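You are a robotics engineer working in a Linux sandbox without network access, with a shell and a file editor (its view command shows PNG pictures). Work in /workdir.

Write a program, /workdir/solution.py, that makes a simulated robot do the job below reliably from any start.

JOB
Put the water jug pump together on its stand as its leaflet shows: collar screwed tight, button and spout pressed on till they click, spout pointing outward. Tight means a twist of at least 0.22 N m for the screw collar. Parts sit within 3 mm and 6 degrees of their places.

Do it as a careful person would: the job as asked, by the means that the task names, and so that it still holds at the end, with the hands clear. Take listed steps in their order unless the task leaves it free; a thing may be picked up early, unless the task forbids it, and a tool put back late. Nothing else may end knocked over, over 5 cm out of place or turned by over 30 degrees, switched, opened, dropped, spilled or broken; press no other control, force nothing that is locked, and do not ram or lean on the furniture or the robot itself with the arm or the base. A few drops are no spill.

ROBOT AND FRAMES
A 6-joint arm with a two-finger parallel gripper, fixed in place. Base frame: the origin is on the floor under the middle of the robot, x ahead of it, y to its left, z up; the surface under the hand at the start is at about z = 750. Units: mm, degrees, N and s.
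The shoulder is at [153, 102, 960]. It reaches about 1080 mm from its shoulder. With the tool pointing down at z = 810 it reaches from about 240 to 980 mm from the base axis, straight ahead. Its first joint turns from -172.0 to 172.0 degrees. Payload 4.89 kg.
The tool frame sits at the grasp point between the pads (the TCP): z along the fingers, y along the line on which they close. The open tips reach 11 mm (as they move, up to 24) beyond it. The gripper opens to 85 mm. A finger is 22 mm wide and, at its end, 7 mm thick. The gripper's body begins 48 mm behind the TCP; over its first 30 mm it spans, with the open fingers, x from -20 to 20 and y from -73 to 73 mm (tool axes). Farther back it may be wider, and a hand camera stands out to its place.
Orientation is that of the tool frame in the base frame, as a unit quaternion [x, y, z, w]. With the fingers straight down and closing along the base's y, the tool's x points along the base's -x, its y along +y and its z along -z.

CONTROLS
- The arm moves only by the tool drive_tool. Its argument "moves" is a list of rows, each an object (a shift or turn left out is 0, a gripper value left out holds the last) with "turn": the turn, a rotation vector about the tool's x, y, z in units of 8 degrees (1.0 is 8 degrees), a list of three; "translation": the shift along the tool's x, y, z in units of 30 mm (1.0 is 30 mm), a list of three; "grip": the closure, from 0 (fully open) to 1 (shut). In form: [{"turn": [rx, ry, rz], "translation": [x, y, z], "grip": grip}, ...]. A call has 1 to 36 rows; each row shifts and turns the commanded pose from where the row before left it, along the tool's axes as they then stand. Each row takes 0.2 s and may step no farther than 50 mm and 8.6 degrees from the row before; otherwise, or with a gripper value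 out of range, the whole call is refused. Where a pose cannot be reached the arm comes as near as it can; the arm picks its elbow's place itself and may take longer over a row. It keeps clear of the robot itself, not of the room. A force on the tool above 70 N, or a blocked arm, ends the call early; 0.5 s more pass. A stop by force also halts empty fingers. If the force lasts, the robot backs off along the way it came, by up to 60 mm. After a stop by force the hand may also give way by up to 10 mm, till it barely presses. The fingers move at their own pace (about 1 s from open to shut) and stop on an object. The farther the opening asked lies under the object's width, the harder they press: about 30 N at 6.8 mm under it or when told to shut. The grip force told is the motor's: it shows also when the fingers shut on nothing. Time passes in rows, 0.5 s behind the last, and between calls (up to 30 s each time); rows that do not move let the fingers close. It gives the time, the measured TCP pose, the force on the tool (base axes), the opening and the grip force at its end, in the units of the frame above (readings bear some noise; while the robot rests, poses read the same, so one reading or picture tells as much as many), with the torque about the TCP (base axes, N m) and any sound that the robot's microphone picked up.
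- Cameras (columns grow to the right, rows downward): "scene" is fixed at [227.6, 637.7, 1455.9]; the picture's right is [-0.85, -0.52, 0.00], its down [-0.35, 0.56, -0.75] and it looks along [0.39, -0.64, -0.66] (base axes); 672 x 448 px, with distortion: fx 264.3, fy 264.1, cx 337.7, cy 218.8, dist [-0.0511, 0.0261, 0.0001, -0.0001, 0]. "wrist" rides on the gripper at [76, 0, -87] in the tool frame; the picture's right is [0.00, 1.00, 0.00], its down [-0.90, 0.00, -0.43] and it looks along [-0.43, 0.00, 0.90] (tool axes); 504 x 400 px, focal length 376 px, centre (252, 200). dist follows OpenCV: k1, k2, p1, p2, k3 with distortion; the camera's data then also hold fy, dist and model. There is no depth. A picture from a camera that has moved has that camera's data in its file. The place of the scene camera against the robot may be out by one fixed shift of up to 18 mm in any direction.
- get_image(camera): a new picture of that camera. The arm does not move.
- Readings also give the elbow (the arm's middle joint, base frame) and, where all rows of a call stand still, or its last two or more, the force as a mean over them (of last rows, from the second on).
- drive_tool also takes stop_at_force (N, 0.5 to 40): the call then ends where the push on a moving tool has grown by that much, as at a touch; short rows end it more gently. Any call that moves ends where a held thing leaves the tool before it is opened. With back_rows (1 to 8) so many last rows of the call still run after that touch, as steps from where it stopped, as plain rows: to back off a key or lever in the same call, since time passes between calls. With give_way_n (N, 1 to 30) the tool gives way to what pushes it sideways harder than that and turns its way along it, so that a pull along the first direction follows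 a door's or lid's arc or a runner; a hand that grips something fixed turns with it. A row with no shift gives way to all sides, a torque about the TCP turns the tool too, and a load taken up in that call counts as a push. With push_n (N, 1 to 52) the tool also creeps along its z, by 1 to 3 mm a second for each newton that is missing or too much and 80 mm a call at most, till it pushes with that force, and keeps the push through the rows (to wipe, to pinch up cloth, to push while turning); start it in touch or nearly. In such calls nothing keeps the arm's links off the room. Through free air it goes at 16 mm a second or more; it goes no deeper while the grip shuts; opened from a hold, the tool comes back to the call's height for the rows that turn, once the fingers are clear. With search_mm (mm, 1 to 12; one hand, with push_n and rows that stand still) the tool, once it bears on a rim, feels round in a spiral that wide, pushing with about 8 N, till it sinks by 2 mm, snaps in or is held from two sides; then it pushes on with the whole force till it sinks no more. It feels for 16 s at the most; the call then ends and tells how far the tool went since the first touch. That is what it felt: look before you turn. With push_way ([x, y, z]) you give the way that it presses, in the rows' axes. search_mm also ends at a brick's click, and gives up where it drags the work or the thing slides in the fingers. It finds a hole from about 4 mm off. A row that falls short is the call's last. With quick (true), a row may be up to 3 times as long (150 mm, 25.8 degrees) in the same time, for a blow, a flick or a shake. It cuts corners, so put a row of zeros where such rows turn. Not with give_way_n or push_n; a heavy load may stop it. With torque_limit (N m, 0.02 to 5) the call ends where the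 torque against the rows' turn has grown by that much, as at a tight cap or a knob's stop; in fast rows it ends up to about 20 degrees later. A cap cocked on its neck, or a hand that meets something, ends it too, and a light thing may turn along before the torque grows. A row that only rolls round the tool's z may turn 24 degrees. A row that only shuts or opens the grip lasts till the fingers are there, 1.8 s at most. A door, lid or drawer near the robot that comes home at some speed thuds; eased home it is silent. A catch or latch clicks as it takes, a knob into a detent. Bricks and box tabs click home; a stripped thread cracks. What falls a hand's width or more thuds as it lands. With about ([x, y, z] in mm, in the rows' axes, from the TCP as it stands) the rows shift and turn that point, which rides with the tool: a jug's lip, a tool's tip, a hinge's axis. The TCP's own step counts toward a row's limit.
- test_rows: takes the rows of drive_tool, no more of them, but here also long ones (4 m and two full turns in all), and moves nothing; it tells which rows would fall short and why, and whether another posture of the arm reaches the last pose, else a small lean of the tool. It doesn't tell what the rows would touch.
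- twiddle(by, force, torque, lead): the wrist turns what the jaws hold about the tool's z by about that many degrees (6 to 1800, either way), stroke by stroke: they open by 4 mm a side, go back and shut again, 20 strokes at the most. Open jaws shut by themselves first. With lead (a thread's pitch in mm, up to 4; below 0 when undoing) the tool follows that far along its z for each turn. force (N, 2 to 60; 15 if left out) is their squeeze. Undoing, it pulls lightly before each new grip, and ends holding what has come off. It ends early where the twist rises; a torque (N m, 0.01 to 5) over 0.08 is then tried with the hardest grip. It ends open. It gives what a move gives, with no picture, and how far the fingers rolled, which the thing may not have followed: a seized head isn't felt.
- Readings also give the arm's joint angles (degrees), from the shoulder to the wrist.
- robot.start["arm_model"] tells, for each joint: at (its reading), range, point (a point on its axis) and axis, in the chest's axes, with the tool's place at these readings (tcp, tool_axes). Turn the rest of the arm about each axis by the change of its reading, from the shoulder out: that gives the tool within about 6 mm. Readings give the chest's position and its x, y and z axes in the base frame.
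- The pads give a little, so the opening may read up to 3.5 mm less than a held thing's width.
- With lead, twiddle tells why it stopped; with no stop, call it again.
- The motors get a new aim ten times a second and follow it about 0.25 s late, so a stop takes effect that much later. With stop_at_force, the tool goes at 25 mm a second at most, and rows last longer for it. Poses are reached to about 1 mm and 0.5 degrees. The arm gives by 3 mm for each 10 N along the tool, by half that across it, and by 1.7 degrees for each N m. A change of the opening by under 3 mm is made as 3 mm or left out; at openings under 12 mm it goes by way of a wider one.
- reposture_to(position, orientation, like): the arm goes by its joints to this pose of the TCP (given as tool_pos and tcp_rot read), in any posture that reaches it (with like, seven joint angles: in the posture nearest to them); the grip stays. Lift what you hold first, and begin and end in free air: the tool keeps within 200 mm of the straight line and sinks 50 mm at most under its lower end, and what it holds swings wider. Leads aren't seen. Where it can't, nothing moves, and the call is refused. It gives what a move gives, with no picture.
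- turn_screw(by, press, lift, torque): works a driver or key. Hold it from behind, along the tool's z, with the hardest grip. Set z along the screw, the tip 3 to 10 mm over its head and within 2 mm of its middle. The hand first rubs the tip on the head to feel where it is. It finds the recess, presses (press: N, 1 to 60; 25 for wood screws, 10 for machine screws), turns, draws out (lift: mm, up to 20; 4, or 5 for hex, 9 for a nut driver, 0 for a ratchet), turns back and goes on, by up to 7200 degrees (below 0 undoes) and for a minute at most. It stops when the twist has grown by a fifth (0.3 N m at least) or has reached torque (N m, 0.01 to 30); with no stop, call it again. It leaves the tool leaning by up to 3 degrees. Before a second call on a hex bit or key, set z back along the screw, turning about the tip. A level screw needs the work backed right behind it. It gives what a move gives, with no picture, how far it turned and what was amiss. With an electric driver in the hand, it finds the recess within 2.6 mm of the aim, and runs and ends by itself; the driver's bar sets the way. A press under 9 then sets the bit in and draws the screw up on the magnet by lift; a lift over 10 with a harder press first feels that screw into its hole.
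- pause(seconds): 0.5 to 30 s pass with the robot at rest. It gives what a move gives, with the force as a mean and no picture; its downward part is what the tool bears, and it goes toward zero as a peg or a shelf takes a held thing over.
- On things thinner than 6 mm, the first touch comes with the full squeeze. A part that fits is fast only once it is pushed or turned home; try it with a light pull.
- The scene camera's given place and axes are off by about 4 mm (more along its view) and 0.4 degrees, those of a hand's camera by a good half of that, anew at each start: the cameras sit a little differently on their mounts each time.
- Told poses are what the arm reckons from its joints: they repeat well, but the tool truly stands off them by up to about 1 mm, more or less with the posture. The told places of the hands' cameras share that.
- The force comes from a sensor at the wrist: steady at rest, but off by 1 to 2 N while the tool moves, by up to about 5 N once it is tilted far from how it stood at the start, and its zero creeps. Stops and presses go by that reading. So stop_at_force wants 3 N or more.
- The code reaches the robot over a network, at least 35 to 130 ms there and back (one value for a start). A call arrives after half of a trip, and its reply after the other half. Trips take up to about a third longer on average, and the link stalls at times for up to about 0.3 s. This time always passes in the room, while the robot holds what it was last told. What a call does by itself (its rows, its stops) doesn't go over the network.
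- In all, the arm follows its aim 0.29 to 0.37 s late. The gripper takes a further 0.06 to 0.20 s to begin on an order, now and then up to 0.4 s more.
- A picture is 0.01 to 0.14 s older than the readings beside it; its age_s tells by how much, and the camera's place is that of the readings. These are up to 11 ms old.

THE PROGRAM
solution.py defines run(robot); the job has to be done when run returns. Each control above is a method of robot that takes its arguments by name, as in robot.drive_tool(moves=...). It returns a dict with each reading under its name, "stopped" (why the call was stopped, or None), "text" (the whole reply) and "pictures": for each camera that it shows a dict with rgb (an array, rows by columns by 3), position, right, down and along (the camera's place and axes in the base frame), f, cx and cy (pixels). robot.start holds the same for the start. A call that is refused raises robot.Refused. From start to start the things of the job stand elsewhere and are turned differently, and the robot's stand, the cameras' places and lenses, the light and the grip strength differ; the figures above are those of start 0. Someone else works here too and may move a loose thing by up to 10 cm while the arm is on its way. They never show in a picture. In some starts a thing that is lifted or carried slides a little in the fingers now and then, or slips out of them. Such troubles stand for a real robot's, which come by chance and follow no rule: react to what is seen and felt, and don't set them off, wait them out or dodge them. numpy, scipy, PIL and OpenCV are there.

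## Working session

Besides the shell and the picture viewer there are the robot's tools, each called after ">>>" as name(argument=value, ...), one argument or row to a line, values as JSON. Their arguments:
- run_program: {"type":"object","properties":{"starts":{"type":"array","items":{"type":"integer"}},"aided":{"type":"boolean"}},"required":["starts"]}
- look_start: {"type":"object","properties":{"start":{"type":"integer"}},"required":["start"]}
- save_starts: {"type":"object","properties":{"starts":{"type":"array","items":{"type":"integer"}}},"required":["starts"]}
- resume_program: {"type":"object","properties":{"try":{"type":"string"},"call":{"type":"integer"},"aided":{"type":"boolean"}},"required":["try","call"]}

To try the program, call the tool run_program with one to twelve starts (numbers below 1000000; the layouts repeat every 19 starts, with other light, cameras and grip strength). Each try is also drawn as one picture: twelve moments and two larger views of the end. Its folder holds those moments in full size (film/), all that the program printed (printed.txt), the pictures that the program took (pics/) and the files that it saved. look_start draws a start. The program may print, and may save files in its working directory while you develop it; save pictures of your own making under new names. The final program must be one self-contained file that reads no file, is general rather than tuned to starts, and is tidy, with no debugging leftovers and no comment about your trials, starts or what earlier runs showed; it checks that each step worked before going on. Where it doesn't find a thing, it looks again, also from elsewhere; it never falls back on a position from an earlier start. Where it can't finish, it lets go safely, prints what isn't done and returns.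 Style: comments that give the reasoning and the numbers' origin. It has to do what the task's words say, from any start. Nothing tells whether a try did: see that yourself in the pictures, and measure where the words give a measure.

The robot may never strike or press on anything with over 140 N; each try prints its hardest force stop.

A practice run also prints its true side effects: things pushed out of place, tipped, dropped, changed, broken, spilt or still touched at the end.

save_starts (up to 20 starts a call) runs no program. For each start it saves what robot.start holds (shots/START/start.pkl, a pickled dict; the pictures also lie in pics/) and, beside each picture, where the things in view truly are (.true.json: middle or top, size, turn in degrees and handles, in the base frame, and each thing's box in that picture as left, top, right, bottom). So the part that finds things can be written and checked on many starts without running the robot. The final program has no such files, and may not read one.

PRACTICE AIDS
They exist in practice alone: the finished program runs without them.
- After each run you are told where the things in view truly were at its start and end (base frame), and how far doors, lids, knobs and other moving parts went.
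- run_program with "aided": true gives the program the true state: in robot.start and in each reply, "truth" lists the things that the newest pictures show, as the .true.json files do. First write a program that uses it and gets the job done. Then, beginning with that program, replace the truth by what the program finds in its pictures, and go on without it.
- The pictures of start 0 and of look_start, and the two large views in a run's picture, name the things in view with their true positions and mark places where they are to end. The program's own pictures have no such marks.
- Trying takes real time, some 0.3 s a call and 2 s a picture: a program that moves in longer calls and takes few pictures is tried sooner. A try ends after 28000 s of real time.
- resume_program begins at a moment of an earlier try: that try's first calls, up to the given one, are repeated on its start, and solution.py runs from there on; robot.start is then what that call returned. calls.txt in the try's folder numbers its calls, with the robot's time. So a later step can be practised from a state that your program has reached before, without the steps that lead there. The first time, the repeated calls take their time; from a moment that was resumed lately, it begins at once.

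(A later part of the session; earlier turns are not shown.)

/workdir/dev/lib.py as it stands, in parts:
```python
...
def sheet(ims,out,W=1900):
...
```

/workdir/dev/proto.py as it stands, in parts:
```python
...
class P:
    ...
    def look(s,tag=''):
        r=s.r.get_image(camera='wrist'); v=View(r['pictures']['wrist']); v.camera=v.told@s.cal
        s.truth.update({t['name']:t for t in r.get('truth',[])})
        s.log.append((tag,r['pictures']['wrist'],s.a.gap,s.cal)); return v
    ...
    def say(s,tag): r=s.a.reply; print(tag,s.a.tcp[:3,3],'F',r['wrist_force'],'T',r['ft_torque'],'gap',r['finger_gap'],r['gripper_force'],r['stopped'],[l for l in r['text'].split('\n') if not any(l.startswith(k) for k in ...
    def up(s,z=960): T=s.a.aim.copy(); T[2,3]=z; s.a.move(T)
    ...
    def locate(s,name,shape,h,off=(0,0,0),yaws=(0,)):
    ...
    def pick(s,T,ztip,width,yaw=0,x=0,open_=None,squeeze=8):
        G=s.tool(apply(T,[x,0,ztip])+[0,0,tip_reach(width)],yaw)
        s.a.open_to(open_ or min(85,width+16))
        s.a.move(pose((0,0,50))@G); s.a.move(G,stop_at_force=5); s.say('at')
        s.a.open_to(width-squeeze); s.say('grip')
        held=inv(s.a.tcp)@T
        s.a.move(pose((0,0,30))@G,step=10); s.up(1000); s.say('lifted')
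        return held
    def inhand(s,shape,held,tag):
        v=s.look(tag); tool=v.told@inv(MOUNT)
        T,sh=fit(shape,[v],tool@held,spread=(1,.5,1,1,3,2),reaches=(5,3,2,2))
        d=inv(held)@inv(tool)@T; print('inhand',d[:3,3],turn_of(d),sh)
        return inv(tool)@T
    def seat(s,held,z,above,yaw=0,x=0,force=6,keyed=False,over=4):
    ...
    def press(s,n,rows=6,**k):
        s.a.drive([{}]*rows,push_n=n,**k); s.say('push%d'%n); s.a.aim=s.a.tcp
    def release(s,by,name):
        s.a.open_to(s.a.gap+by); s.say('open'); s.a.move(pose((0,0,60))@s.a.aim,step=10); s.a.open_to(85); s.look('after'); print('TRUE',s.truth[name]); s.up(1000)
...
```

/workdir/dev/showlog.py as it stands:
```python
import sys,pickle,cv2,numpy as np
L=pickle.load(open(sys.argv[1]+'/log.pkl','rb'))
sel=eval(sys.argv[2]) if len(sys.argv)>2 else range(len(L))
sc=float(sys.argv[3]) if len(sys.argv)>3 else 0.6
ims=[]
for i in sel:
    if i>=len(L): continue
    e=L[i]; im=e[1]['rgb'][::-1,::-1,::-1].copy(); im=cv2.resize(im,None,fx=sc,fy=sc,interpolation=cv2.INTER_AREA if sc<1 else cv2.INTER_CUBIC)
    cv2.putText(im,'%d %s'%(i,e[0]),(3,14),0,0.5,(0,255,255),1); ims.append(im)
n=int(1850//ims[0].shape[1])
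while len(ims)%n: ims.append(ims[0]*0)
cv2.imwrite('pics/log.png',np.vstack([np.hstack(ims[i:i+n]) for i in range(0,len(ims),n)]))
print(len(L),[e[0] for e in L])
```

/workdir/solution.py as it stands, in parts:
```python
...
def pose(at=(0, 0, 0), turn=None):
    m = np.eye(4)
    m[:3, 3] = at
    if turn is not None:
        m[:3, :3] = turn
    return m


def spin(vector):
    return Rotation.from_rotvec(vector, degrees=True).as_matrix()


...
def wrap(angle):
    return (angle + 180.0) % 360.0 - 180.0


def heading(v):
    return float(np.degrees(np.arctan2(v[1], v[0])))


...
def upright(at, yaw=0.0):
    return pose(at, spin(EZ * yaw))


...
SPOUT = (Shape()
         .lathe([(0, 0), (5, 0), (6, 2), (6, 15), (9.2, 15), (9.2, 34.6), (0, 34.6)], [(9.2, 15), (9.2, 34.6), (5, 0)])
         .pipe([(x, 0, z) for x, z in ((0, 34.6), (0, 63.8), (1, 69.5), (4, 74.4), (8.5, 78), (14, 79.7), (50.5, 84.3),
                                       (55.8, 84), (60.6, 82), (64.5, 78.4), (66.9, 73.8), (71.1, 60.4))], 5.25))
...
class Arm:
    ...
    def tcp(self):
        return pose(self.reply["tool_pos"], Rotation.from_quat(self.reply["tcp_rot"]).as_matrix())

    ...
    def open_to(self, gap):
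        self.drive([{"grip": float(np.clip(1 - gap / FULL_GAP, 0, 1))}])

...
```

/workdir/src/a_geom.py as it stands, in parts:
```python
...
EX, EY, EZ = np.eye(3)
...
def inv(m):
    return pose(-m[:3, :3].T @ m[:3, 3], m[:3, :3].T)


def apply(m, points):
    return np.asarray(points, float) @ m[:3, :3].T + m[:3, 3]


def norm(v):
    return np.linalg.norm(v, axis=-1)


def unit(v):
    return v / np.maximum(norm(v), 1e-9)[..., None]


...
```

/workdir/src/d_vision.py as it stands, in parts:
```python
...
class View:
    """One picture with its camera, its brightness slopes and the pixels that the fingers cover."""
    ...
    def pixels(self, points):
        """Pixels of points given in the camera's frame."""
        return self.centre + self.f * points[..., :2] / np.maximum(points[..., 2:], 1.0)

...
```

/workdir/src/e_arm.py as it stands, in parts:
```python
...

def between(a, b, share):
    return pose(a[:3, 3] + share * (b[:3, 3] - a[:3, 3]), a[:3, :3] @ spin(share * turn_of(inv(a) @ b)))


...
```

View /workdir/pics/log.png

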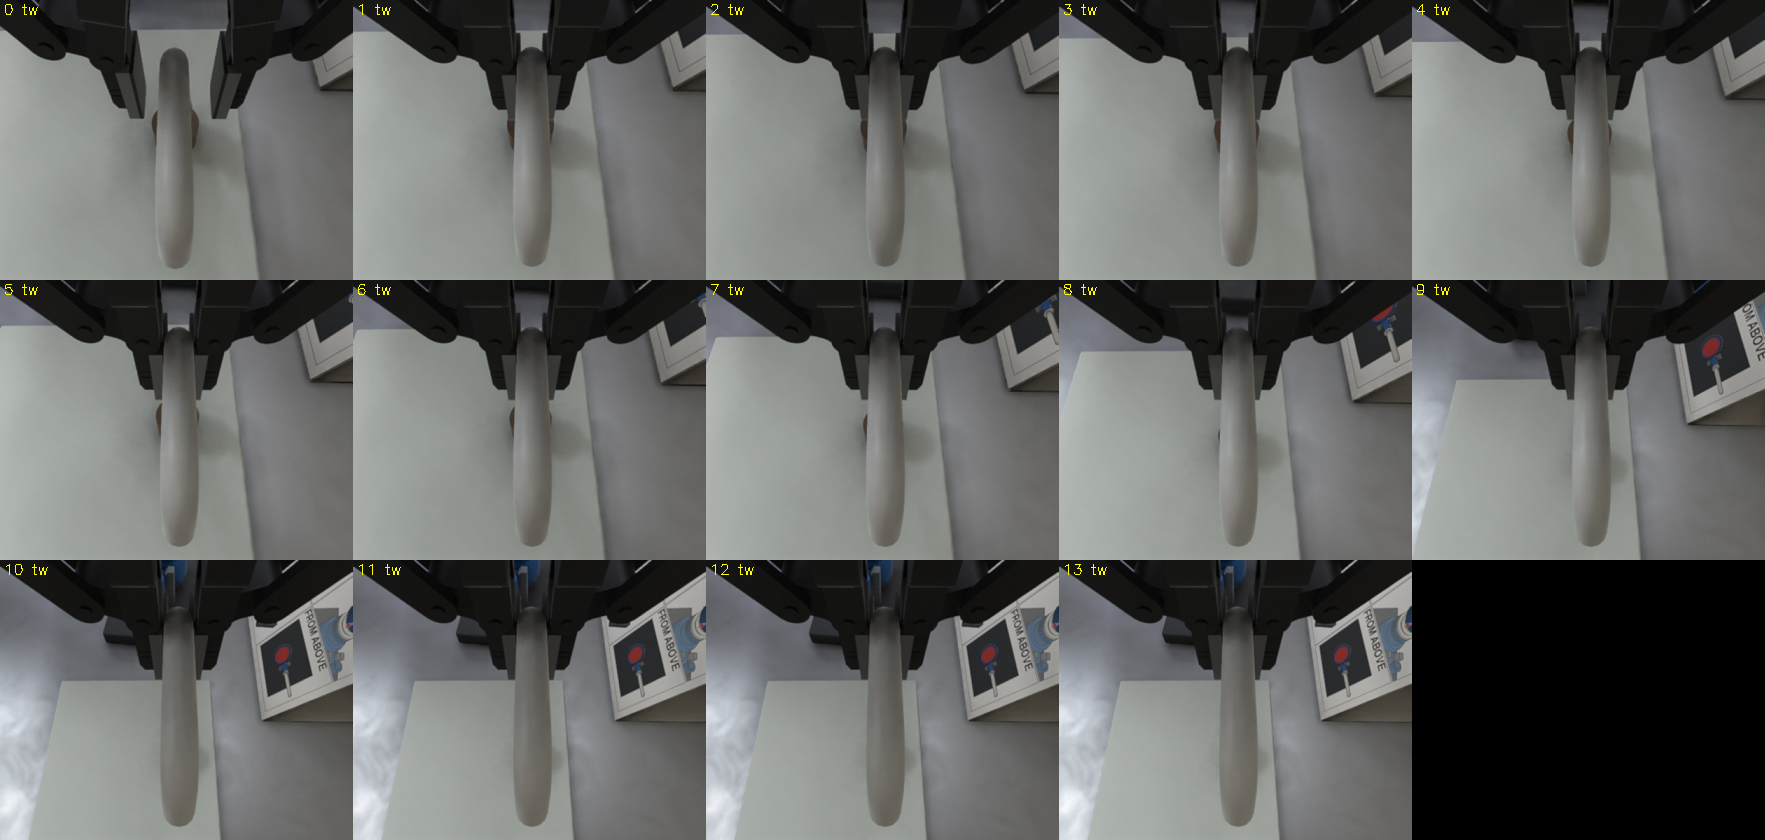

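```bash
cd /workdir && cat > dev/p6.py <<'E'
def job(s):
    a=s.a; s.say('begin')
    s.stand=upright((654.23,97.85,749.87),-96.5); s.cal=pose((0.75,3.39,-4.89),spin(np.array([0.01,0.07,-0.05])))
    s.truth.update({'pump spout':dict(centre=[670,-199,808],yaw=-90)})
    def tr(n): s.look('tw'); print('   ',[(s.truth[k]['centre'],s.truth[k]['yaw'],s.truth[k]['tilt']) for k in (n,'pump bellows','pump body','pump stand') if k in s.truth])
    s.up(1000); a.open_to(85)
    T=s.locate('pump spout',SPOUT,90,(-33,0,0)); h=s.pick(T,35.5,10.5,yaw=wrap(heading(T[:3,0])),open_=34); h=s.inhand(SPOUT,h,'spout held'); tr('pump spout')
    s.seat(h,43+40.8-15,25,x=64.8,keyed=True,force=3); tr('pump spout')
    for n in (2,4,8,12,16,20,25,30,35,40):
        s.press(n); print((a.tcp@h)[2,3]-750); tr('pump spout')
        if 'heard' in a.reply['text']: break
    s.release(14,'pump spout'); tr('pump spout')
E
cat src/[a-e]_*.py dev/proto.py dev/p6.py > solution.py
```

```text
(no output)
```

>>> resume_program(
  try="016_start14",
  call=287,
  aided=true,
)

```text
start 14: the program ran to its end; ended at 476 s after 39 calls; force stops 0; side effects: none; picture: runs/018_start14/film.png
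truly, at the start (base frame, mm): pump stand middle [652.0, 84.0, 790.0], turned -96.0 degrees; neck bung middle [683.0, 525.0, 758.0], turned 90.0 degrees; pump body middle [568.0, 265.0, 786.0], turned 96.0 degrees; riser tube middle [438.0, 277.0, 784.0], turned 75.0 degrees; valve ring middle [780.0, 328.0, 757.0], turned 76.0 degrees; pump spring middle [497.0, 161.0, 782.0], turned -57.0 degrees; pump bellows middle [531.0, -226.0, 790.0], turned -80.0 degrees; screw collar middle [419.0, -186.0, 760.0], turned 152.0 degrees; press button middle [458.0, -87.0, 759.0], turned -167.0 degrees; pump spout middle [670.0, -199.0, 808.0], turned -90.0 degrees; pump parts board middle [615.0, 315.0, 770.0], turned -90.0 degrees
truly, at the end (base frame, mm): pump stand middle [652.0, 84.0, 790.0], turned -96.0 degrees; pump body middle [651.0, 78.0, 821.0], turned -97.0 degrees; pump bellows middle [654.0, 99.0, 876.0], turned -77.0 degrees; screw collar middle [654.0, 99.0, 847.0], turned -34.0 degrees; press button middle [654.0, 99.0, 908.0], turned -165.0 degrees; pump spout middle [642.0, 2.0, 866.0], turned -96.0 degrees; pump leaflet middle [877.0, 85.0, 883.0], turned -91.0 degrees; spout board middle [616.0, -165.0, 764.0], turned -90.0 degrees; pump parts board middle [615.0, 315.0, 770.0], turned -90.0 degrees
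0.3, -1.0, 1.1] T [-0.13, 0.06, 0.0] gap 10.4 22.2 stopped in row 10: the force on the tool changed by as much as was asked; the commanded pose now lies on the row's line, as far along as the tool got []
part z 66.44141536449251 xy [66.39 -0.92]
    [([642.0, 0.0, 862.0], -95.0, 3), ([654.0, 96.0, 877.0], -77.0, 3), ([651.0, 78.0, 822.0], -97.0, 3), ([652.0, 84.0, 790.0], -96.0, 0)]
push2 [645.6  31.5 877.7] F [-0.1, -1.6, 1.8] T [-0.17, 0.05, -0.01] gap 10.4 21.7 None ['mean force: [-0.03, -2.03, 1.77]']
66.21141931351042
    [([642.0, 0.0, 862.0], -96.0, 3), ([653.0, 96.0, 877.0], -76.0, 3), ([651.0, 78.0, 822.0], -97.0, 3), ([652.0, 84.0, 790.0], -96.0, 0)]
push4 [645.9  31.7 877.7] F [-0.4, -3.9, 3.0] T [-0.28, 0.03, -0.02] gap 10.4 21.9 None ['mean force: [-0.21, -3.7, 3.18]']
66.21117075736299
    [([642.0, 0.0, 862.0], -96.0, 3), ([654.0, 96.0, 877.0], -76.0, 3), ([651.0, 78.0, 822.0], -97.0, 3), ([652.0, 84.0, 790.0], -96.0, 0)]
push8 [645.9  31.2 877.3] F [0.0, -3.6, 7.3] T [0.09, 0.04, -0.01] gap 10.4 22.3 None ['mean force: [-0.35, -3.89, 6.84]']
65.81474892008885
    [([643.0, 0.0, 862.0], -95.0, 4), ([653.0, 96.0, 877.0], -76.0, 4), ([651.0, 78.0, 822.0], -97.0, 4), ([652.0, 84.0, 790.0], -96.0, 0)]
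push12 [646.4  31.4 877.3] F [-1.2, -4.6, 11.3] T [0.05, 0.11, 0.02] gap 10.4 21.9 None ['mean force: [-1.41, -4.75, 10.92]']
65.81368957255961
    [([643.0, 0.0, 862.0], -95.0, 4), ([654.0, 96.0, 877.0], -76.0, 4), ([651.0, 78.0, 822.0], -96.0, 4), ([652.0, 84.0, 790.0], -96.0, 0)]
push16 [646.1  30.9 876.6] F [-1.1, -7.2, 15.7] T [0.11, 0.12, 0.01] gap 10.4 21.8 None ['mean force: [-0.54, -6.17, 14.81]']
65.11474892008891
    [([643.0, 0.0, 861.0], -95.0, 4), ([653.0, 95.0, 878.0], -76.0, 4), ([651.0, 78.0, 822.0], -96.0, 4), ([652.0, 84.0, 790.0], -96.0, 0)]
push20 [646.1  30.  875. ] F [-1.8, -9.7, 20.0] T [0.0, 0.09, -0.01] gap 10.4 22.4 None ['mean force: [-1.7, -8.64, 18.37]', 'heard: snap']
63.514425946326014
    [([643.0, -2.0, 859.0], -95.0, 4), ([653.0, 94.0, 878.0], -76.0, 5), ([651.0, 77.0, 822.0], -96.0, 5), ([652.0, 84.0, 790.0], -96.0, 0)]
open [646.1  30.1 875.6] F [0.4, -0.1, 0.2] T [0.0, 0.06, -0.01] gap 24.0 0.1 None ['mean force: [0.27, 0.04, 0.54]']
TRUE {'name': 'pump spout', 'centre': [642.0, 2.0, 866.0], 'size': [84.0, 18.0, 87.0], 'yaw': -96.0, 'tilt': 0, 'foot_top_z': [822.0, 909.0]}
    [([642.0, 2.0, 866.0], -96.0, 0), ([654.0, 99.0, 876.0], -77.0, 0), ([651.0, 78.0, 821.0], -97.0, 0), ([652.0, 84.0, 790.0], -96.0, 0)]
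```

```bash
cd /workdir && cut -c1-190 runs/018_start14/printed.txt; python3 dev/showlog.py runs/018_start14 "range(3,20)" 0.7
```

```text
begin [ 671.3 -166.9  822.8] F [-0.4, 0.0, 0.5] T [0.01, -0.05, 0.0] gap 33.5 0.1 None []
pump spout [ 670.27 -165.94  762.11] 1.7551359503536401 0.6875556007207508
at [ 670.1 -167.9  822.7] F [0.0, -0.1, 0.3] T [0.0, 0.02, -0.01] gap 34.4 0.0 None []
grip [ 670.2 -167.8  823.1] F [-0.2, 0.4, 2.9] T [-0.02, 0.03, 0.0] gap 10.4 22.1 None ['mean force: [-0.06, 0.18, 1.83]']
lifted [ 668.9 -167.4 1001. ] F [-0.1, 0.7, 0.0] T [-0.08, 0.01, -0.02] gap 10.4 22.0 None []
inhand [ 1.79  0.05 -0.45] [ 0.03 -2.52  0.77] 0.4754974173979421
    [([670.0, -199.0, 987.0], -88.0, 2), ([655.0, 99.0, 876.0], -77.0, 0), ([652.0, 78.0, 822.0], -97.0, 0), ([652.0, 84.0, 790.0], -96.0, 0)]
seat [645.4  31.5 877.8] F [0.3, -1.0, 1.1] T [-0.13, 0.06, 0.0] gap 10.4 22.2 stopped in row 10: the force on the tool changed by as much as was asked; the commanded pose now lies on the ro
part z 66.44141536449251 xy [66.39 -0.92]
    [([642.0, 0.0, 862.0], -95.0, 3), ([654.0, 96.0, 877.0], -77.0, 3), ([651.0, 78.0, 822.0], -97.0, 3), ([652.0, 84.0, 790.0], -96.0, 0)]
push2 [645.6  31.5 877.7] F [-0.1, -1.6, 1.8] T [-0.17, 0.05, -0.01] gap 10.4 21.7 None ['mean force: [-0.03, -2.03, 1.77]']
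66.21141931351042
    [([642.0, 0.0, 862.0], -96.0, 3), ([653.0, 96.0, 877.0], -76.0, 3), ([651.0, 78.0, 822.0], -97.0, 3), ([652.0, 84.0, 790.0], -96.0, 0)]
push4 [645.9  31.7 877.7] F [-0.4, -3.9, 3.0] T [-0.28, 0.03, -0.02] gap 10.4 21.9 None ['mean force: [-0.21, -3.7, 3.18]']
66.21117075736299
    [([642.0, 0.0, 862.0], -96.0, 3), ([654.0, 96.0, 877.0], -76.0, 3), ([651.0, 78.0, 822.0], -97.0, 3), ([652.0, 84.0, 790.0], -96.0, 0)]
push8 [645.9  31.2 877.3] F [0.0, -3.6, 7.3] T [0.09, 0.04, -0.01] gap 10.4 22.3 None ['mean force: [-0.35, -3.89, 6.84]']
65.81474892008885
    [([643.0, 0.0, 862.0], -95.0, 4), ([653.0, 96.0, 877.0], -76.0, 4), ([651.0, 78.0, 822.0], -97.0, 4), ([652.0, 84.0, 790.0], -96.0, 0)]
push12 [646.4  31.4 877.3] F [-1.2, -4.6, 11.3] T [0.05, 0.11, 0.02] gap 10.4 21.9 None ['mean force: [-1.41, -4.75, 10.92]']
65.81368957255961
    [([643.0, 0.0, 862.0], -95.0, 4), ([654.0, 96.0, 877.0], -76.0, 4), ([651.0, 78.0, 822.0], -96.0, 4), ([652.0, 84.0, 790.0], -96.0, 0)]
push16 [646.1  30.9 876.6] F [-1.1, -7.2, 15.7] T [0.11, 0.12, 0.01] gap 10.4 21.8 None ['mean force: [-0.54, -6.17, 14.81]']
65.11474892008891
    [([643.0, 0.0, 861.0], -95.0, 4), ([653.0, 95.0, 878.0], -76.0, 4), ([651.0, 78.0, 822.0], -96.0, 4), ([652.0, 84.0, 790.0], -96.0, 0)]
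push20 [646.1  30.  875. ] F [-1.8, -9.7, 20.0] T [0.0, 0.09, -0.01] gap 10.4 22.4 None ['mean force: [-1.7, -8.64, 18.37]', 'heard: snap']
63.514425946326014
    [([643.0, -2.0, 859.0], -95.0, 4), ([653.0, 94.0, 878.0], -76.0, 5), ([651.0, 77.0, 822.0], -96.0, 5), ([652.0, 84.0, 790.0], -96.0, 0)]
open [646.1  30.1 875.6] F [0.4, -0.1, 0.2] T [0.0, 0.06, -0.01] gap 24.0 0.1 None ['mean force: [0.27, 0.04, 0.54]']
TRUE {'name': 'pump spout', 'centre': [642.0, 2.0, 866.0], 'size': [84.0, 18.0, 87.0], 'yaw': -96.0, 'tilt': 0, 'foot_top_z': [822.0, 909.0]}
    [([642.0, 2.0, 866.0], -96.0, 0), ([654.0, 99.0, 876.0], -77.0, 0), ([651.0, 78.0, 821.0], -97.0, 0), ([652.0, 84.0, 790.0], -96.0, 0)]
16 ['', 'pump spout', 'pump spout', 'spout held', 'tw', 'above', 'seated', 'tw', 'tw', 'tw', 'tw', 'tw', 'tw', 'tw', 'after', 'tw']
```

View /workdir/pics/log.png

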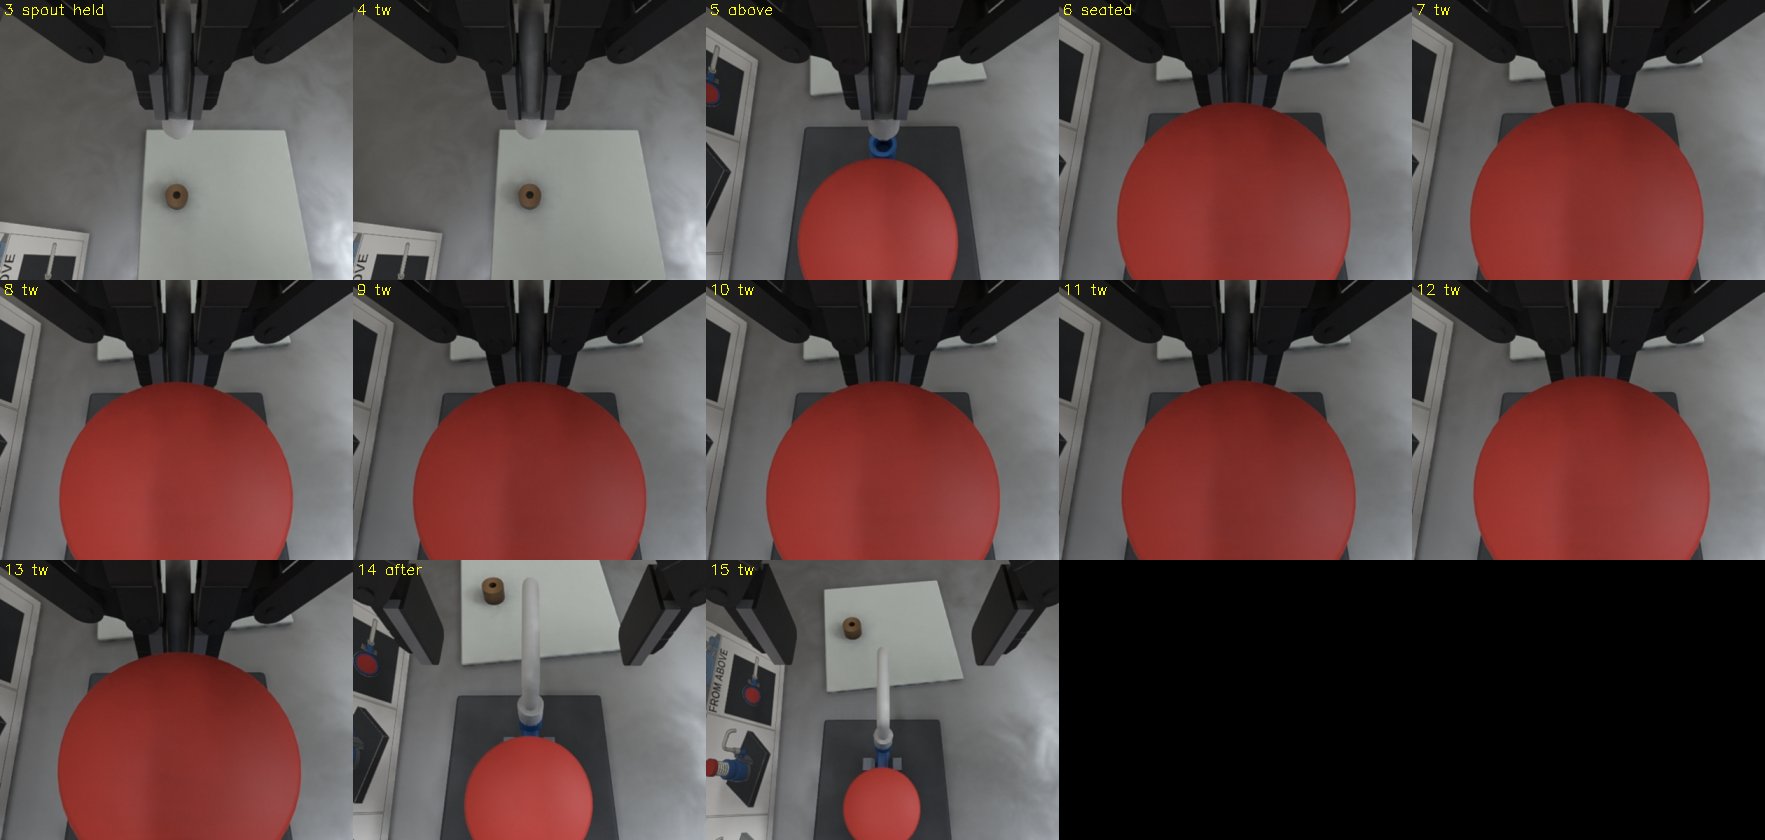

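```bash
cd /workdir && cat tab.py; ls shots/0 shots/0/pics; cat > dev/t2.py <<'E'
exec(open('/workdir/dev/lib.py').read())
for k in range(19):
    S=pickle.load(open(f'shots/{k}/start.pkl','rb'))
    tr={}
    for f in glob.glob(f'shots/{k}/pics/*.true.json'):
        d=json.load(open(f)); d=d if isinstance(d,list) else d.get('things',d)
        for t in d: tr[t['name']]=t
    L=tr['pump leaflet']; F=upright((*L['centre'][:2],750),L['yaw']+90)
    loc=lambda c: apply(inv(F),c)[:2].round().astype(int)
    print(k,'chest',S['chest position'],'tcp',S['tool_pos'],'j',S['joint angles'][0],S['joint angles'][-1],'leaf',L['centre'],L['yaw'],L['tilt'],L['size'],'robot',loc((60,0,0)),'tcp',loc(S['tool_pos']))
    print('    ',' '.join('%s%s%s'%(n.split()[-1][:4] if 'board' not in n else n[:2]+'B',loc(t['centre']),('y%d'%wrap(t['yaw']-L['yaw'])) if 'board' in n or 'stand' in n or 'spout' in n else '') for n,t in tr.items() if n!='pump leaflet'))
print(S['arm_model'])
E
python3 dev/t2.py
```

```text
import json,glob,pickle
import numpy as np
by={}
for s in range(19):
    th={}
    for c in ('scene','wrist'):
        for t in json.load(open(f'shots/{s}/pics/000_{c}.true.json'))['things']:
            th.setdefault(t['name'],t)
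    for n,t in th.items(): by.setdefault(n,[]).append((s,t))
    d=pickle.load(open(f'shots/{s}/start.pkl','rb'))
    print(s,d['tool_pos'],d['tcp_rot'],d['chest position'],d['pictures']['scene']['position'],d['pictures']['scene']['f'],d['pictures']['wrist']['f'],d['pictures']['wrist']['rgb'].shape, d['pictures']['wrist'].get('dist'))
for n,l in by.items():
    print(n)
    for s,t in l: print('  ',s,t['centre'],t['size'],t['yaw'],t['tilt'],t['foot_top_z'],{k:v for k,v in t.items() if k not in('name','centre','size','yaw','tilt','foot_top_z','box')} or '')
shots/0:
pics
start.pkl

shots/0/pics:
000_scene.json
000_scene.png
000_scene.true.json
000_wrist.json
000_wrist.png
000_wrist.true.jsonTraceback (most recent call last):
  File "/workdir/dev/t2.py", line 8, in <module>
    L=tr['pump leaflet']; F=upright((*L['centre'][:2],750),L['yaw']+90)
      ~~^^^^^^^^^^^^^^^^
KeyError: 'pump leaflet'
```

```bash
cd /workdir && python3 - <<'E'
import cv2,numpy as np,glob
fs=sorted(glob.glob('runs/013_start14/film/*.png'))
print(fs, cv2.imread(fs[0]).shape)
ims=[cv2.imread(f) for f in (fs[0],fs[3],fs[8],fs[10])]
ims=[cv2.resize((255*(i[20:300,260:660]/255.)**0.6).astype(np.uint8),None,fx=2.3,fy=2.3,interpolation=cv2.INTER_CUBIC) for i in ims]
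cv2.imwrite('pics/o.png',np.vstack([np.hstack(ims[:2]),np.hstack(ims[2:])]))
E
```

```text
['runs/013_start14/film/00_0s.png', 'runs/013_start14/film/01_19s.png', 'runs/013_start14/film/02_38s.png', 'runs/013_start14/film/03_62s.png', 'runs/013_start14/film/04_80s.png', 'runs/013_start14/film/05_97s.png', 'runs/013_start14/film/06_115s.png', 'runs/013_start14/film/07_139s.png', 'runs/013_start14/film/08_164s.png', 'runs/013_start14/film/09_207s.png', 'runs/013_start14/film/10_246s.png', 'runs/013_start14/film/11_276s.png'] (400, 640, 3)
```

View /workdir/pics/o.png

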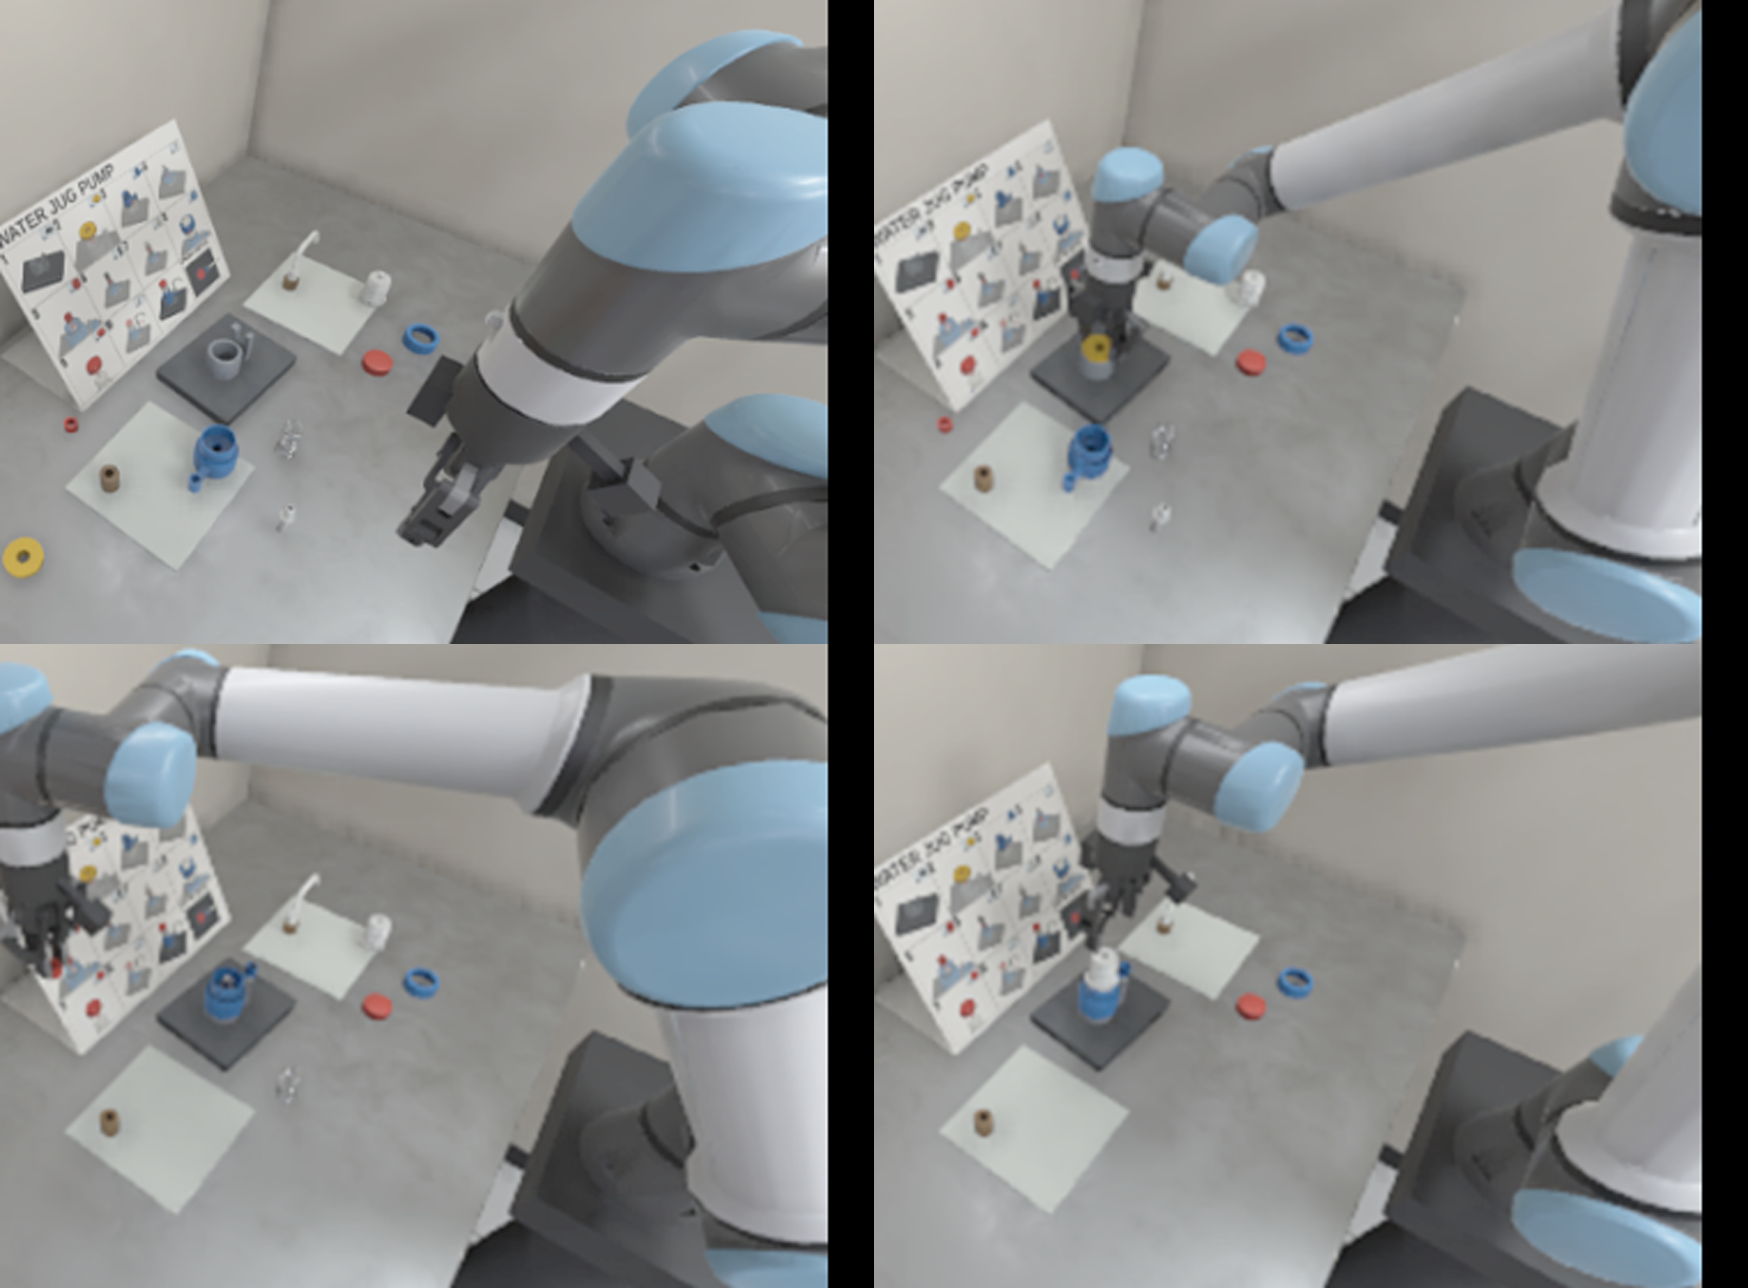

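```bash
cd /workdir && cat > dev/t2.py <<'E'
exec(open('/workdir/dev/lib.py').read())
for k in range(19):
    S=pickle.load(open(f'shots/{k}/start.pkl','rb'))
    tr={}
    for f in glob.glob(f'shots/{k}/pics/*.true.json'):
        for t in json.load(open(f))['things']: tr[t['name']]=t
    B=tr.get('pump parts board') or tr['spout board']
    L=tr.get('pump leaflet'); st=tr['pump stand']
    F=upright((*st['centre'][:2],750),B['yaw']+90)
    loc=lambda c: apply(inv(F),c)[:2].round().astype(int)
    print(k,'chest',S['chest position'],'tcp',S['tool_pos'],'j',S['joint angles'][0],S['joint angles'][-1],'st',st['centre'][:2],B['yaw'],'robot',loc((60,0,0)),'tcp',loc(S['tool_pos']))
    print('    ',' '.join('%s%s%s'%(n.split()[-1][:4] if 'board' not in n else n[:2]+'B',loc(t['centre']),('y%d'%wrap(t['yaw']-B['yaw'])) if 'board' in n or 'stand' in n or 'spout' in n or 'leaf' in n else '') for n,t in tr.items()))
print(S['arm_model'])
E
python3 dev/t2.py
```

```text
0 chest [-0.1, -0.0, 960.1] tcp [555.8, -271.0, 1080.5] j -42.4 -42.3 st [641.0, -75.0] -85.0 robot [-572  125] tcp [-102 -188]
     stan[0 0]y14 bung[  4 349] body[120 311] tube[ 22 424] ring[-61 199] spri[-139  279] bell[ -82 -319] coll[  80 -294] butt[-188 -169] spou[  23 -273]y0 spB[ -32 -238]y0
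1 chest [0.1, -0.1, 960.1] tcp [530.1, 182.4, 1028.0] j 5.8 5.8 st [686.0, 79.0] -90.0 robot [-626  -79] tcp [-156  103]
     stan[0 0]y-8 bung[-159    6] body[-36 304] tube[-131  138] ring[-189  157] spri[209 327] bell[-203 -117] coll[ -35 -373] butt[ 205 -391] spou[  26 -286]y-3 puB[-21 236]y0 leaf[207 -11]y0
2 chest [-0.3, -0.3, 960.0] tcp [560.3, -16.4, 1057.1] j -17.4 -17.4 st [700.0, -170.0] -91.0 robot [-643  159] tcp [-142  151]
     stan[0 0]y-4 bung[-166  154] body[-94 350] tube[117 379] ring[ 40 326] spri[117 211] bell[ -18 -254] coll[-152 -258] butt[ -20 -344] spou[  75 -278]y1 puB[ 20 245]y0
3 chest [-0.1, 0.2, 960.1] tcp [420.7, 242.5, 1004.3] j 16.0 16.1 st [650.0, 76.0] -90.0 robot [-590  -76] tcp [-229  166]
     stan[0 0]y3 bung[-140  316] body[-172  205] tube[162 282] ring[ 10 204] spri[-153  -11] bell[-184   66] coll[-121 -343] butt[-210 -152] spou[  26 -287]y-2 puB[-35 239]y0
4 chest [0.2, -0.0, 959.8] tcp [563.8, 159.8, 1049.6] j 2.9 2.9 st [694.0, -215.0] -90.0 robot [-634  215] tcp [-130  375]
     stan[0 0]y2 bung[ 42 371] body[-165  224] tube[-16 185] ring[226 256] spri[-186   84] bell[-146  -10] coll[-123 -446] butt[-167 -240] spou[  44 -255]y2 puB[-29 230]y0
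5 chest [-0.2, 0.1, 960.0] tcp [373.3, -344.5, 1051.9] j -64.5 -64.5 st [675.0, 45.0] -95.0 robot [-609  -98] tcp [-267 -414]
     stan[0 0]y5 bung[ 10 379] body[-134  177] tube[-124   78] ring[103 249] spri[187 297] bell[ -61 -337] coll[-127  -89] butt[ 204 -309] spou[  88 -321]y0 spB[  33 -286]y0
6 chest [0.1, -0.1, 960.1] tcp [472.7, -83.7, 1057.4] j -30.0 -30.1 st [742.0, 71.0] -90.0 robot [-682  -71] tcp [-269 -155]
     stan[0 0]y-13 bung[  5 232] body[-98 243] tube[131 405] ring[ 15 148] spri[195 295] bell[  73 -195] coll[ -61 -220] butt[-197 -261] spou[  30 -287]y0 spB[ -25 -252]y0Traceback (most recent call last):
  File "/workdir/dev/t2.py", line 7, in <module>
    B=tr.get('pump parts board') or tr['spout board']
                                    ~~^^^^^^^^^^^^^^^
KeyError: 'spout board'
```

```bash
cd /workdir && sed -i "s/or tr\['spout board'\]/or tr.get('spout board') or tr['pump spout']/; s/for k in range(19)/for k in range(7,19)/" dev/t2.py && python3 dev/t2.py
```

```text
7 chest [-0.1, 0.1, 960.0] tcp [559.9, 19.2, 1071.6] j -13.4 -13.4 st [731.0, 333.0] -40.0 robot [-686  300] tcp [-350  -71]
     stan[0 0]y3 bung[-208  123] body[-112  337] tube[102 396] ring[-20 397] spri[ 28 262] bell[-144 -230] coll[-158 -149] butt[-156   35] spou[   7 -294]y0
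8 chest [-0.1, 0.1, 960.0] tcp [560.4, -7.7, 1102.6] j -16.4 -16.4 st [631.0, -27.0] -89.0 robot [-570   37] tcp [-70  21]
     stan[0 0]y-7 bung[-207  220] body[ 34 197] tube[ 39 327] ring[-76 365] spri[-116   61] bell[  38 -173] coll[-173 -235] butt[ -20 -298] spou[  55 -288]y-4 leaf[247  26]y-2 puB[  2 231]y0 spB[   2 -250]y-4
9 chest [-0.0, -0.0, 960.0] tcp [416.2, -128.2, 1094.7] j -40.5 -40.6 st [778.0, -16.0] -91.0 robot [-718    3] tcp [-360 -118]
     stan[0 0]y-8 bung[153 443] body[-203  259] tube[-134    8] ring[ 89 262] spri[-211  108] bell[ 135 -237] coll[-248 -172] butt[ -73 -257] spou[  37 -281]y0
10 chest [0.1, -0.0, 959.9] tcp [62.7, 562.1, 1061.2] j 75.9 76.0 st [552.0, 544.0] -45.0 robot [-733  -37] tcp [-333  359]
     stan[0 0]y0 bung[ 91 424] body[-82 168] tube[214 349] ring[ 34 301] spri[  31 -127] bell[-207 -210] coll[-112 -264] butt[ -84 -363] spou[  45 -294]y0
11 chest [0.2, -0.1, 960.1] tcp [597.9, -4.4, 1100.9] j -15.0 -15.0 st [646.0, -25.0] -89.0 robot [-585   35] tcp [-48  21]
     stan[0 0]y-8 bung[ -8 404] body[-171   57] tube[-96 234] ring[137 291] spri[ 18 241] bell[ -18 -178] coll[-125 -167] butt[-109 -438] spou[  45 -273]y-3 leaf[232  -1]y-1 puB[-36 231]y0 spB[  -8 -236]y-3
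12 chest [0.2, 0.0, 960.0] tcp [564.7, -48.9, 1067.9] j -20.9 -20.9 st [625.0, -5.0] -90.0 robot [-565    5] tcp [-60 -44]
     stan[0 0]y0 bung[  1 333] body[-180  -97] tube[  1 405] ring[108  45] spri[-151   54] bell[ -13 -161] coll[-177 -228] butt[ -95 -341] spou[  54 -286]y-1 spB[  -1 -250]y-1 leaf[245  -5]y2 puB[-10 220]y0
13 chest [0.0, 0.1, 960.0] tcp [495.9, 219.1, 1103.8] j 10.8 10.8 st [613.0, 83.0] -91.0 robot [-551  -93] tcp [-119  134]
     stan[0 0]y7 bung[-120  315] body[-59 173] tube[-43 409] ring[-212  145] spri[ 95 415] bell[  26 -407] coll[ -25 -156] butt[-129 -278] spou[  62 -281]y1 puB[-13 224]y0
14 chest [0.0, 0.0, 960.1] tcp [335.5, 322.1, 1054.9] j 31.1 31.1 st [652.0, 84.0] -90.0 robot [-592  -84] tcp [-316  238]
     stan[0 0]y-6 bung[ 31 441] body[-84 181] tube[-214  193] ring[128 244] spri[-155   77] bell[-121 -310] coll[-233 -270] butt[-194 -171] spou[  18 -283]y0 puB[-37 231]y0
15 chest [-0.2, 0.1, 959.8] tcp [516.0, 337.0, 1029.6] j 22.7 22.7 st [702.0, 122.0] -90.0 robot [-642 -122] tcp [-186  215]
     stan[0 0]y-8 bung[109 370] body[-171  189] tube[ 31 441] ring[-73 418] spri[-38 282] bell[ -85 -182] coll[ 140 -256] butt[ -81 -292] spou[  -4 -255]y0 puB[-37 243]y0
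16 chest [0.2, 0.1, 960.0] tcp [543.0, 138.2, 1077.7] j 0.5 0.4 st [629.0, -81.0] -86.0 robot [-562  120] tcp [-70 225]
     stan[0 0]y-6 bung[-157  167] body[-157   43] tube[ 82 126] ring[ 13 414] spri[104 302] bell[  14 -427] coll[-148 -133] butt[  52 -179] spou[  22 -270]y-4 puB[ 11 223]y0 leaf[219  -3]y-6
17 chest [-0.1, 0.2, 960.2] tcp [552.3, -295.9, 1069.3] j -44.5 -44.5 st [725.0, -5.0] -90.0 robot [-665    5] tcp [-173 -291]
     stan[0 0]y0 bung[ 32 185] body[-123  323] tube[ 63 296] ring[ 12 348] spri[-160  156] bell[ -49 -353] coll[ -60 -173] butt[-170 -329] spou[  58 -320]y0 spB[   2 -286]y0
18 chest [-0.1, 0.0, 960.1] tcp [513.7, 276.6, 1093.7] j 16.8 16.8 st [606.0, 75.0] -87.0 robot [-549  -46] tcp [-82 206]
     stan[0 0]y-5 bung[154 368] body[ 76 249] tube[-230  196] ring[-73 152] spri[127  65] bell[ 143 -149] coll[ -14 -286] butt[-160 -397] spou[  50 -277]y-3 puB[ 35 232]y0
{'at': [16.8, 3.39, 0.0, 93.73, 97.2, 90.01, 16.77], 'range': [[-170.0, 170.0], [-95.0, 112.0], [0.0, 0.0], [2.0, 164.0], [-66.0, 273.0], [-170.0, 170.0], [-175.0, 175.0]], 'point': [[60.0, 0.0, 0.0], [20.1, 132.1, 0.0], [20.1, 132.1, 0.0], [82.0, 14.0, 424.3], [454.4, 126.4, 375.7], [417.7, 247.9, 375.7], [513.6, 276.9, 275.9]], 'axis': [[0.0, 0.0, 1.0], [-0.289, 0.9573, 0.0], [0.0, 0.0, 0.0], [-0.289, 0.9573, 0.0], [0.289, -0.9573, 0.0], [-0.9573, -0.289, -0.0015], [0.0015, 0.0002, -1.0]], 'slides': [False, False, False, False, False, False, False], 'tcp': [513.8, 276.9, 133.8], 'tool_axes': [[-1.0, -0.0004, -0.0015], [-0.0004, 1.0, 0.0002], [0.0015, 0.0002, -1.0]]}
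```

```bash
cd /workdir && mkdir -p old && cp src/*.py old/ && git init -q . 2>/dev/null; mv src/d_vision.py src/e_vision.py && mv src/e_arm.py src/f_arm.py && sed -i "s/\[a-e\]_/[a-z]_/" dev/lib.py && cat > src/d_hand.py <<'E'


# ---------------------------------------------------------------------------
# The robot's own shape and reach.
# ---------------------------------------------------------------------------
DOWN = np.diag([-1.0, 1.0, -1.0])  # fingers down, camera towards the robot
FULL_GAP = 85.3
SHOULDER = np.array([60.0, 0.0, 960.0])  # where the first two joint axes cross (arm_model)
UPPER_ARM, FOREARM, SIDE_STEP, WRIST, HAND = 425.0, 392.0, 133.9, 100.0, 242.0  # link lengths (arm_model)


def tip_reach(gap):
    """How far the tips reach beyond the TCP: they swing on 55 mm links, 24 mm out when shut, 11 when open."""
    return 24.2 - 55 + np.sqrt(55 ** 2 - (gap / 2 - 7) ** 2)


def hand_boxes(gap):
    """The hand as boxes in the tool frame: low corners, high corners, and the room each wants round it.
    The sizes are the data sheet's and those seen in pictures. The two pads come first, the camera last."""
    tip, y = tip_reach(gap), gap / 2
    finger = [(11, y, y + 7.5, tip - 38, tip, 0.5),
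              (8, y + 7, y + 16, tip - 20, tip - 8, 0.5),
              (9, y + 7, y + 23, tip - 38, tip - 20, 1),
              (19, max(7, y - 1), y + 32, tip - 52, tip - 38, 1),
              (20, max(7, y / 2 + 3), y + 34, -50, tip - 52, 1)]
    boxes = [(-x, min(s * y0, s * y1), z0, x, max(s * y0, s * y1), z1, room)
             for x, y0, y1, z0, z1, room in finger for s in (1, -1)]
    boxes += [(-20, -max(y + 31, 66), -90, 20, max(y + 31, 66), -48, 1),
              (-39, -45, -195, 39, 45, -78, 3),
              (-62, -18, -140, -39, 18, -80, 3),
              (39, -26, -135, 110, 26, -70, 4)]
    boxes = np.array(boxes, float)
    return boxes[:, :3], boxes[:, 3:6], boxes[:, 6]


def posture(tcp):
    """For a tool pose: the angles of turret, pitch, side tilt and roll, and points along the wrist and
    forearm. None where the arm, elbow up, does not get there with some travel to spare."""
    along = tcp[:3, 2]
    wrist = tcp[:3, 3] - HAND * along - SHOULDER
    if norm(wrist[:2]) < 200:
        return None
    turret = heading(wrist) - np.degrees(np.arcsin(SIDE_STEP / norm(wrist[:2])))
    out = np.array([np.cos(np.radians(turret)), np.sin(np.radians(turret)), 0])
    side = np.array([-out[1], out[0], 0])
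    link = unit(np.cross(along, side))
    end = wrist - WRIST * link - SIDE_STEP * side
    span = norm(end)
    roll = heading((-link @ tcp[:3, 0], link @ tcp[:3, 1]))
    if not 230 < span < UPPER_ARM + FOREARM - 8 or abs(roll) > 168 or abs(along @ side) > 0.94 or end @ out < 60:
        return None
    reach = (span ** 2 + UPPER_ARM ** 2 - FOREARM ** 2) / (2 * span)
    elbow = (reach * end + np.sqrt(UPPER_ARM ** 2 - reach ** 2) * np.cross(end, side)) / span
    points = [wrist + 30 * along, wrist - 20 * along, wrist - WRIST * link + 10 * side,
              end + 60 * side, end, 0.75 * end + 0.25 * elbow, 0.5 * (end + elbow)]
    angles = turret, heading((link @ out, link[2])), np.degrees(np.arcsin(along @ side)), roll
    return np.array(angles), SHOULDER + np.array(points)


def attitude(turret, pitch, tilt, roll):
    """The tool's orientation from the angles of posture()."""
    return spin(EZ * turret) @ spin(-EY * pitch) @ spin(EX * tilt) @ DOWN @ spin(EZ * roll)


def outward(point):
    """The heading from the robot's turret to a point."""
    return heading(point - SHOULDER)
E
python3 - <<'E'
s=open('/workdir/src/f_arm.py').read()
a=s.index("DOWN = "); b=s.index("def between")
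s=s[:a]+s[b:]
open('/workdir/src/f_arm.py','w').write(s)
E
cat > dev/t3.py <<'E'
exec(open('/workdir/dev/lib.py').read())
MOUNT=pose((77.05,-0.15,-86.25),np.array([[0,1,0],[-0.9024,0,-0.4309],[-0.4309,0,0.9024]]).T)
for k in (0,10,14):
    S=pickle.load(open(f'shots/{k}/start.pkl','rb'))
    T=pose(S['tool_pos'],Rotation.from_quat(S['tcp_rot']).as_matrix())
    print(posture(T)[0],S['joint angles'],S['elbow'],2*posture(T)[1][-1]-posture(T)[1][4])
rng=np.random.default_rng(0)
for i in range(5):
    T=pose((600,100,900),spin(rng.normal(size=3)*25)@DOWN); p=posture(T)
    if p: print(p[0],np.abs(attitude(*p[0])-T[:3,:3]).max())
L=pickle.load(open('runs/013_start14/log.pkl','rb'))
ims=[]
for i in (11,14,21,27,34,42):
    e=L[i]; v=View(e[1]); im=(255*(v.rgb[:,:,::-1]/255.)**0.5).astype(np.uint8).copy()
    im=cv2.resize(im,None,fx=1.8,fy=1.8,interpolation=cv2.INTER_CUBIC)
    lo,hi,_=hand_boxes(e[2]); C=inv(MOUNT@e[3])
    for j,(l,h) in enumerate(zip(lo[:11],hi[:11])):
        P=np.array([[(l,h)[a][0],(l,h)[b][1],(l,h)[c][2]] for a in (0,1) for b in (0,1) for c in (0,1)])
        uv=v.pixels(apply(C,P))*1.8
        cv2.polylines(im,[cv2.convexHull(uv.astype(np.int32))],True,[(0,255,0),(0,255,255),(255,0,255),(255,255,0),(0,0,255),(255,255,255)][j//2],1)
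    ims.append(im[::-1,::-1][:420].copy())
sheet(ims,'pics/o.png')
E
python3 dev/t3.py
```

```text
[-42.33   0.08  -0.08 -42.22] [-42.4, 8.3, 0.0, 90.2, 98.5, 90.1, -42.3] [109.8, -35.9, 1381.2] [ 105.13  -41.11 1380.59]
[75.94  0.    0.   75.94] [75.9, 8.3, 0.0, 93.1, 101.4, 90.0, 76.0] [68.0, 61.0, 1381.0] [  74.97   59.78 1380.51]
[31.08  0.1  -0.06 31.08] [31.1, -11.1, 0.0, 112.9, 101.9, 90.1, 31.1] [-14.0, -36.0, 1376.9] [ -10.12  -42.26 1377.04]
[ -5.36   2.48   3.81 -21.29] 5.551115123125783e-16
[ -5.88  12.72   4.96 -14.41] 3.3306690738754696e-16
[-16.32 -29.95  28.05  -5.61] 2.220446049250313e-16
[ 10.52  11.19 -33.66   6.06] 2.220446049250313e-16
[ 15.49 -35.72 -48.68  66.18] 2.220446049250313e-16
```

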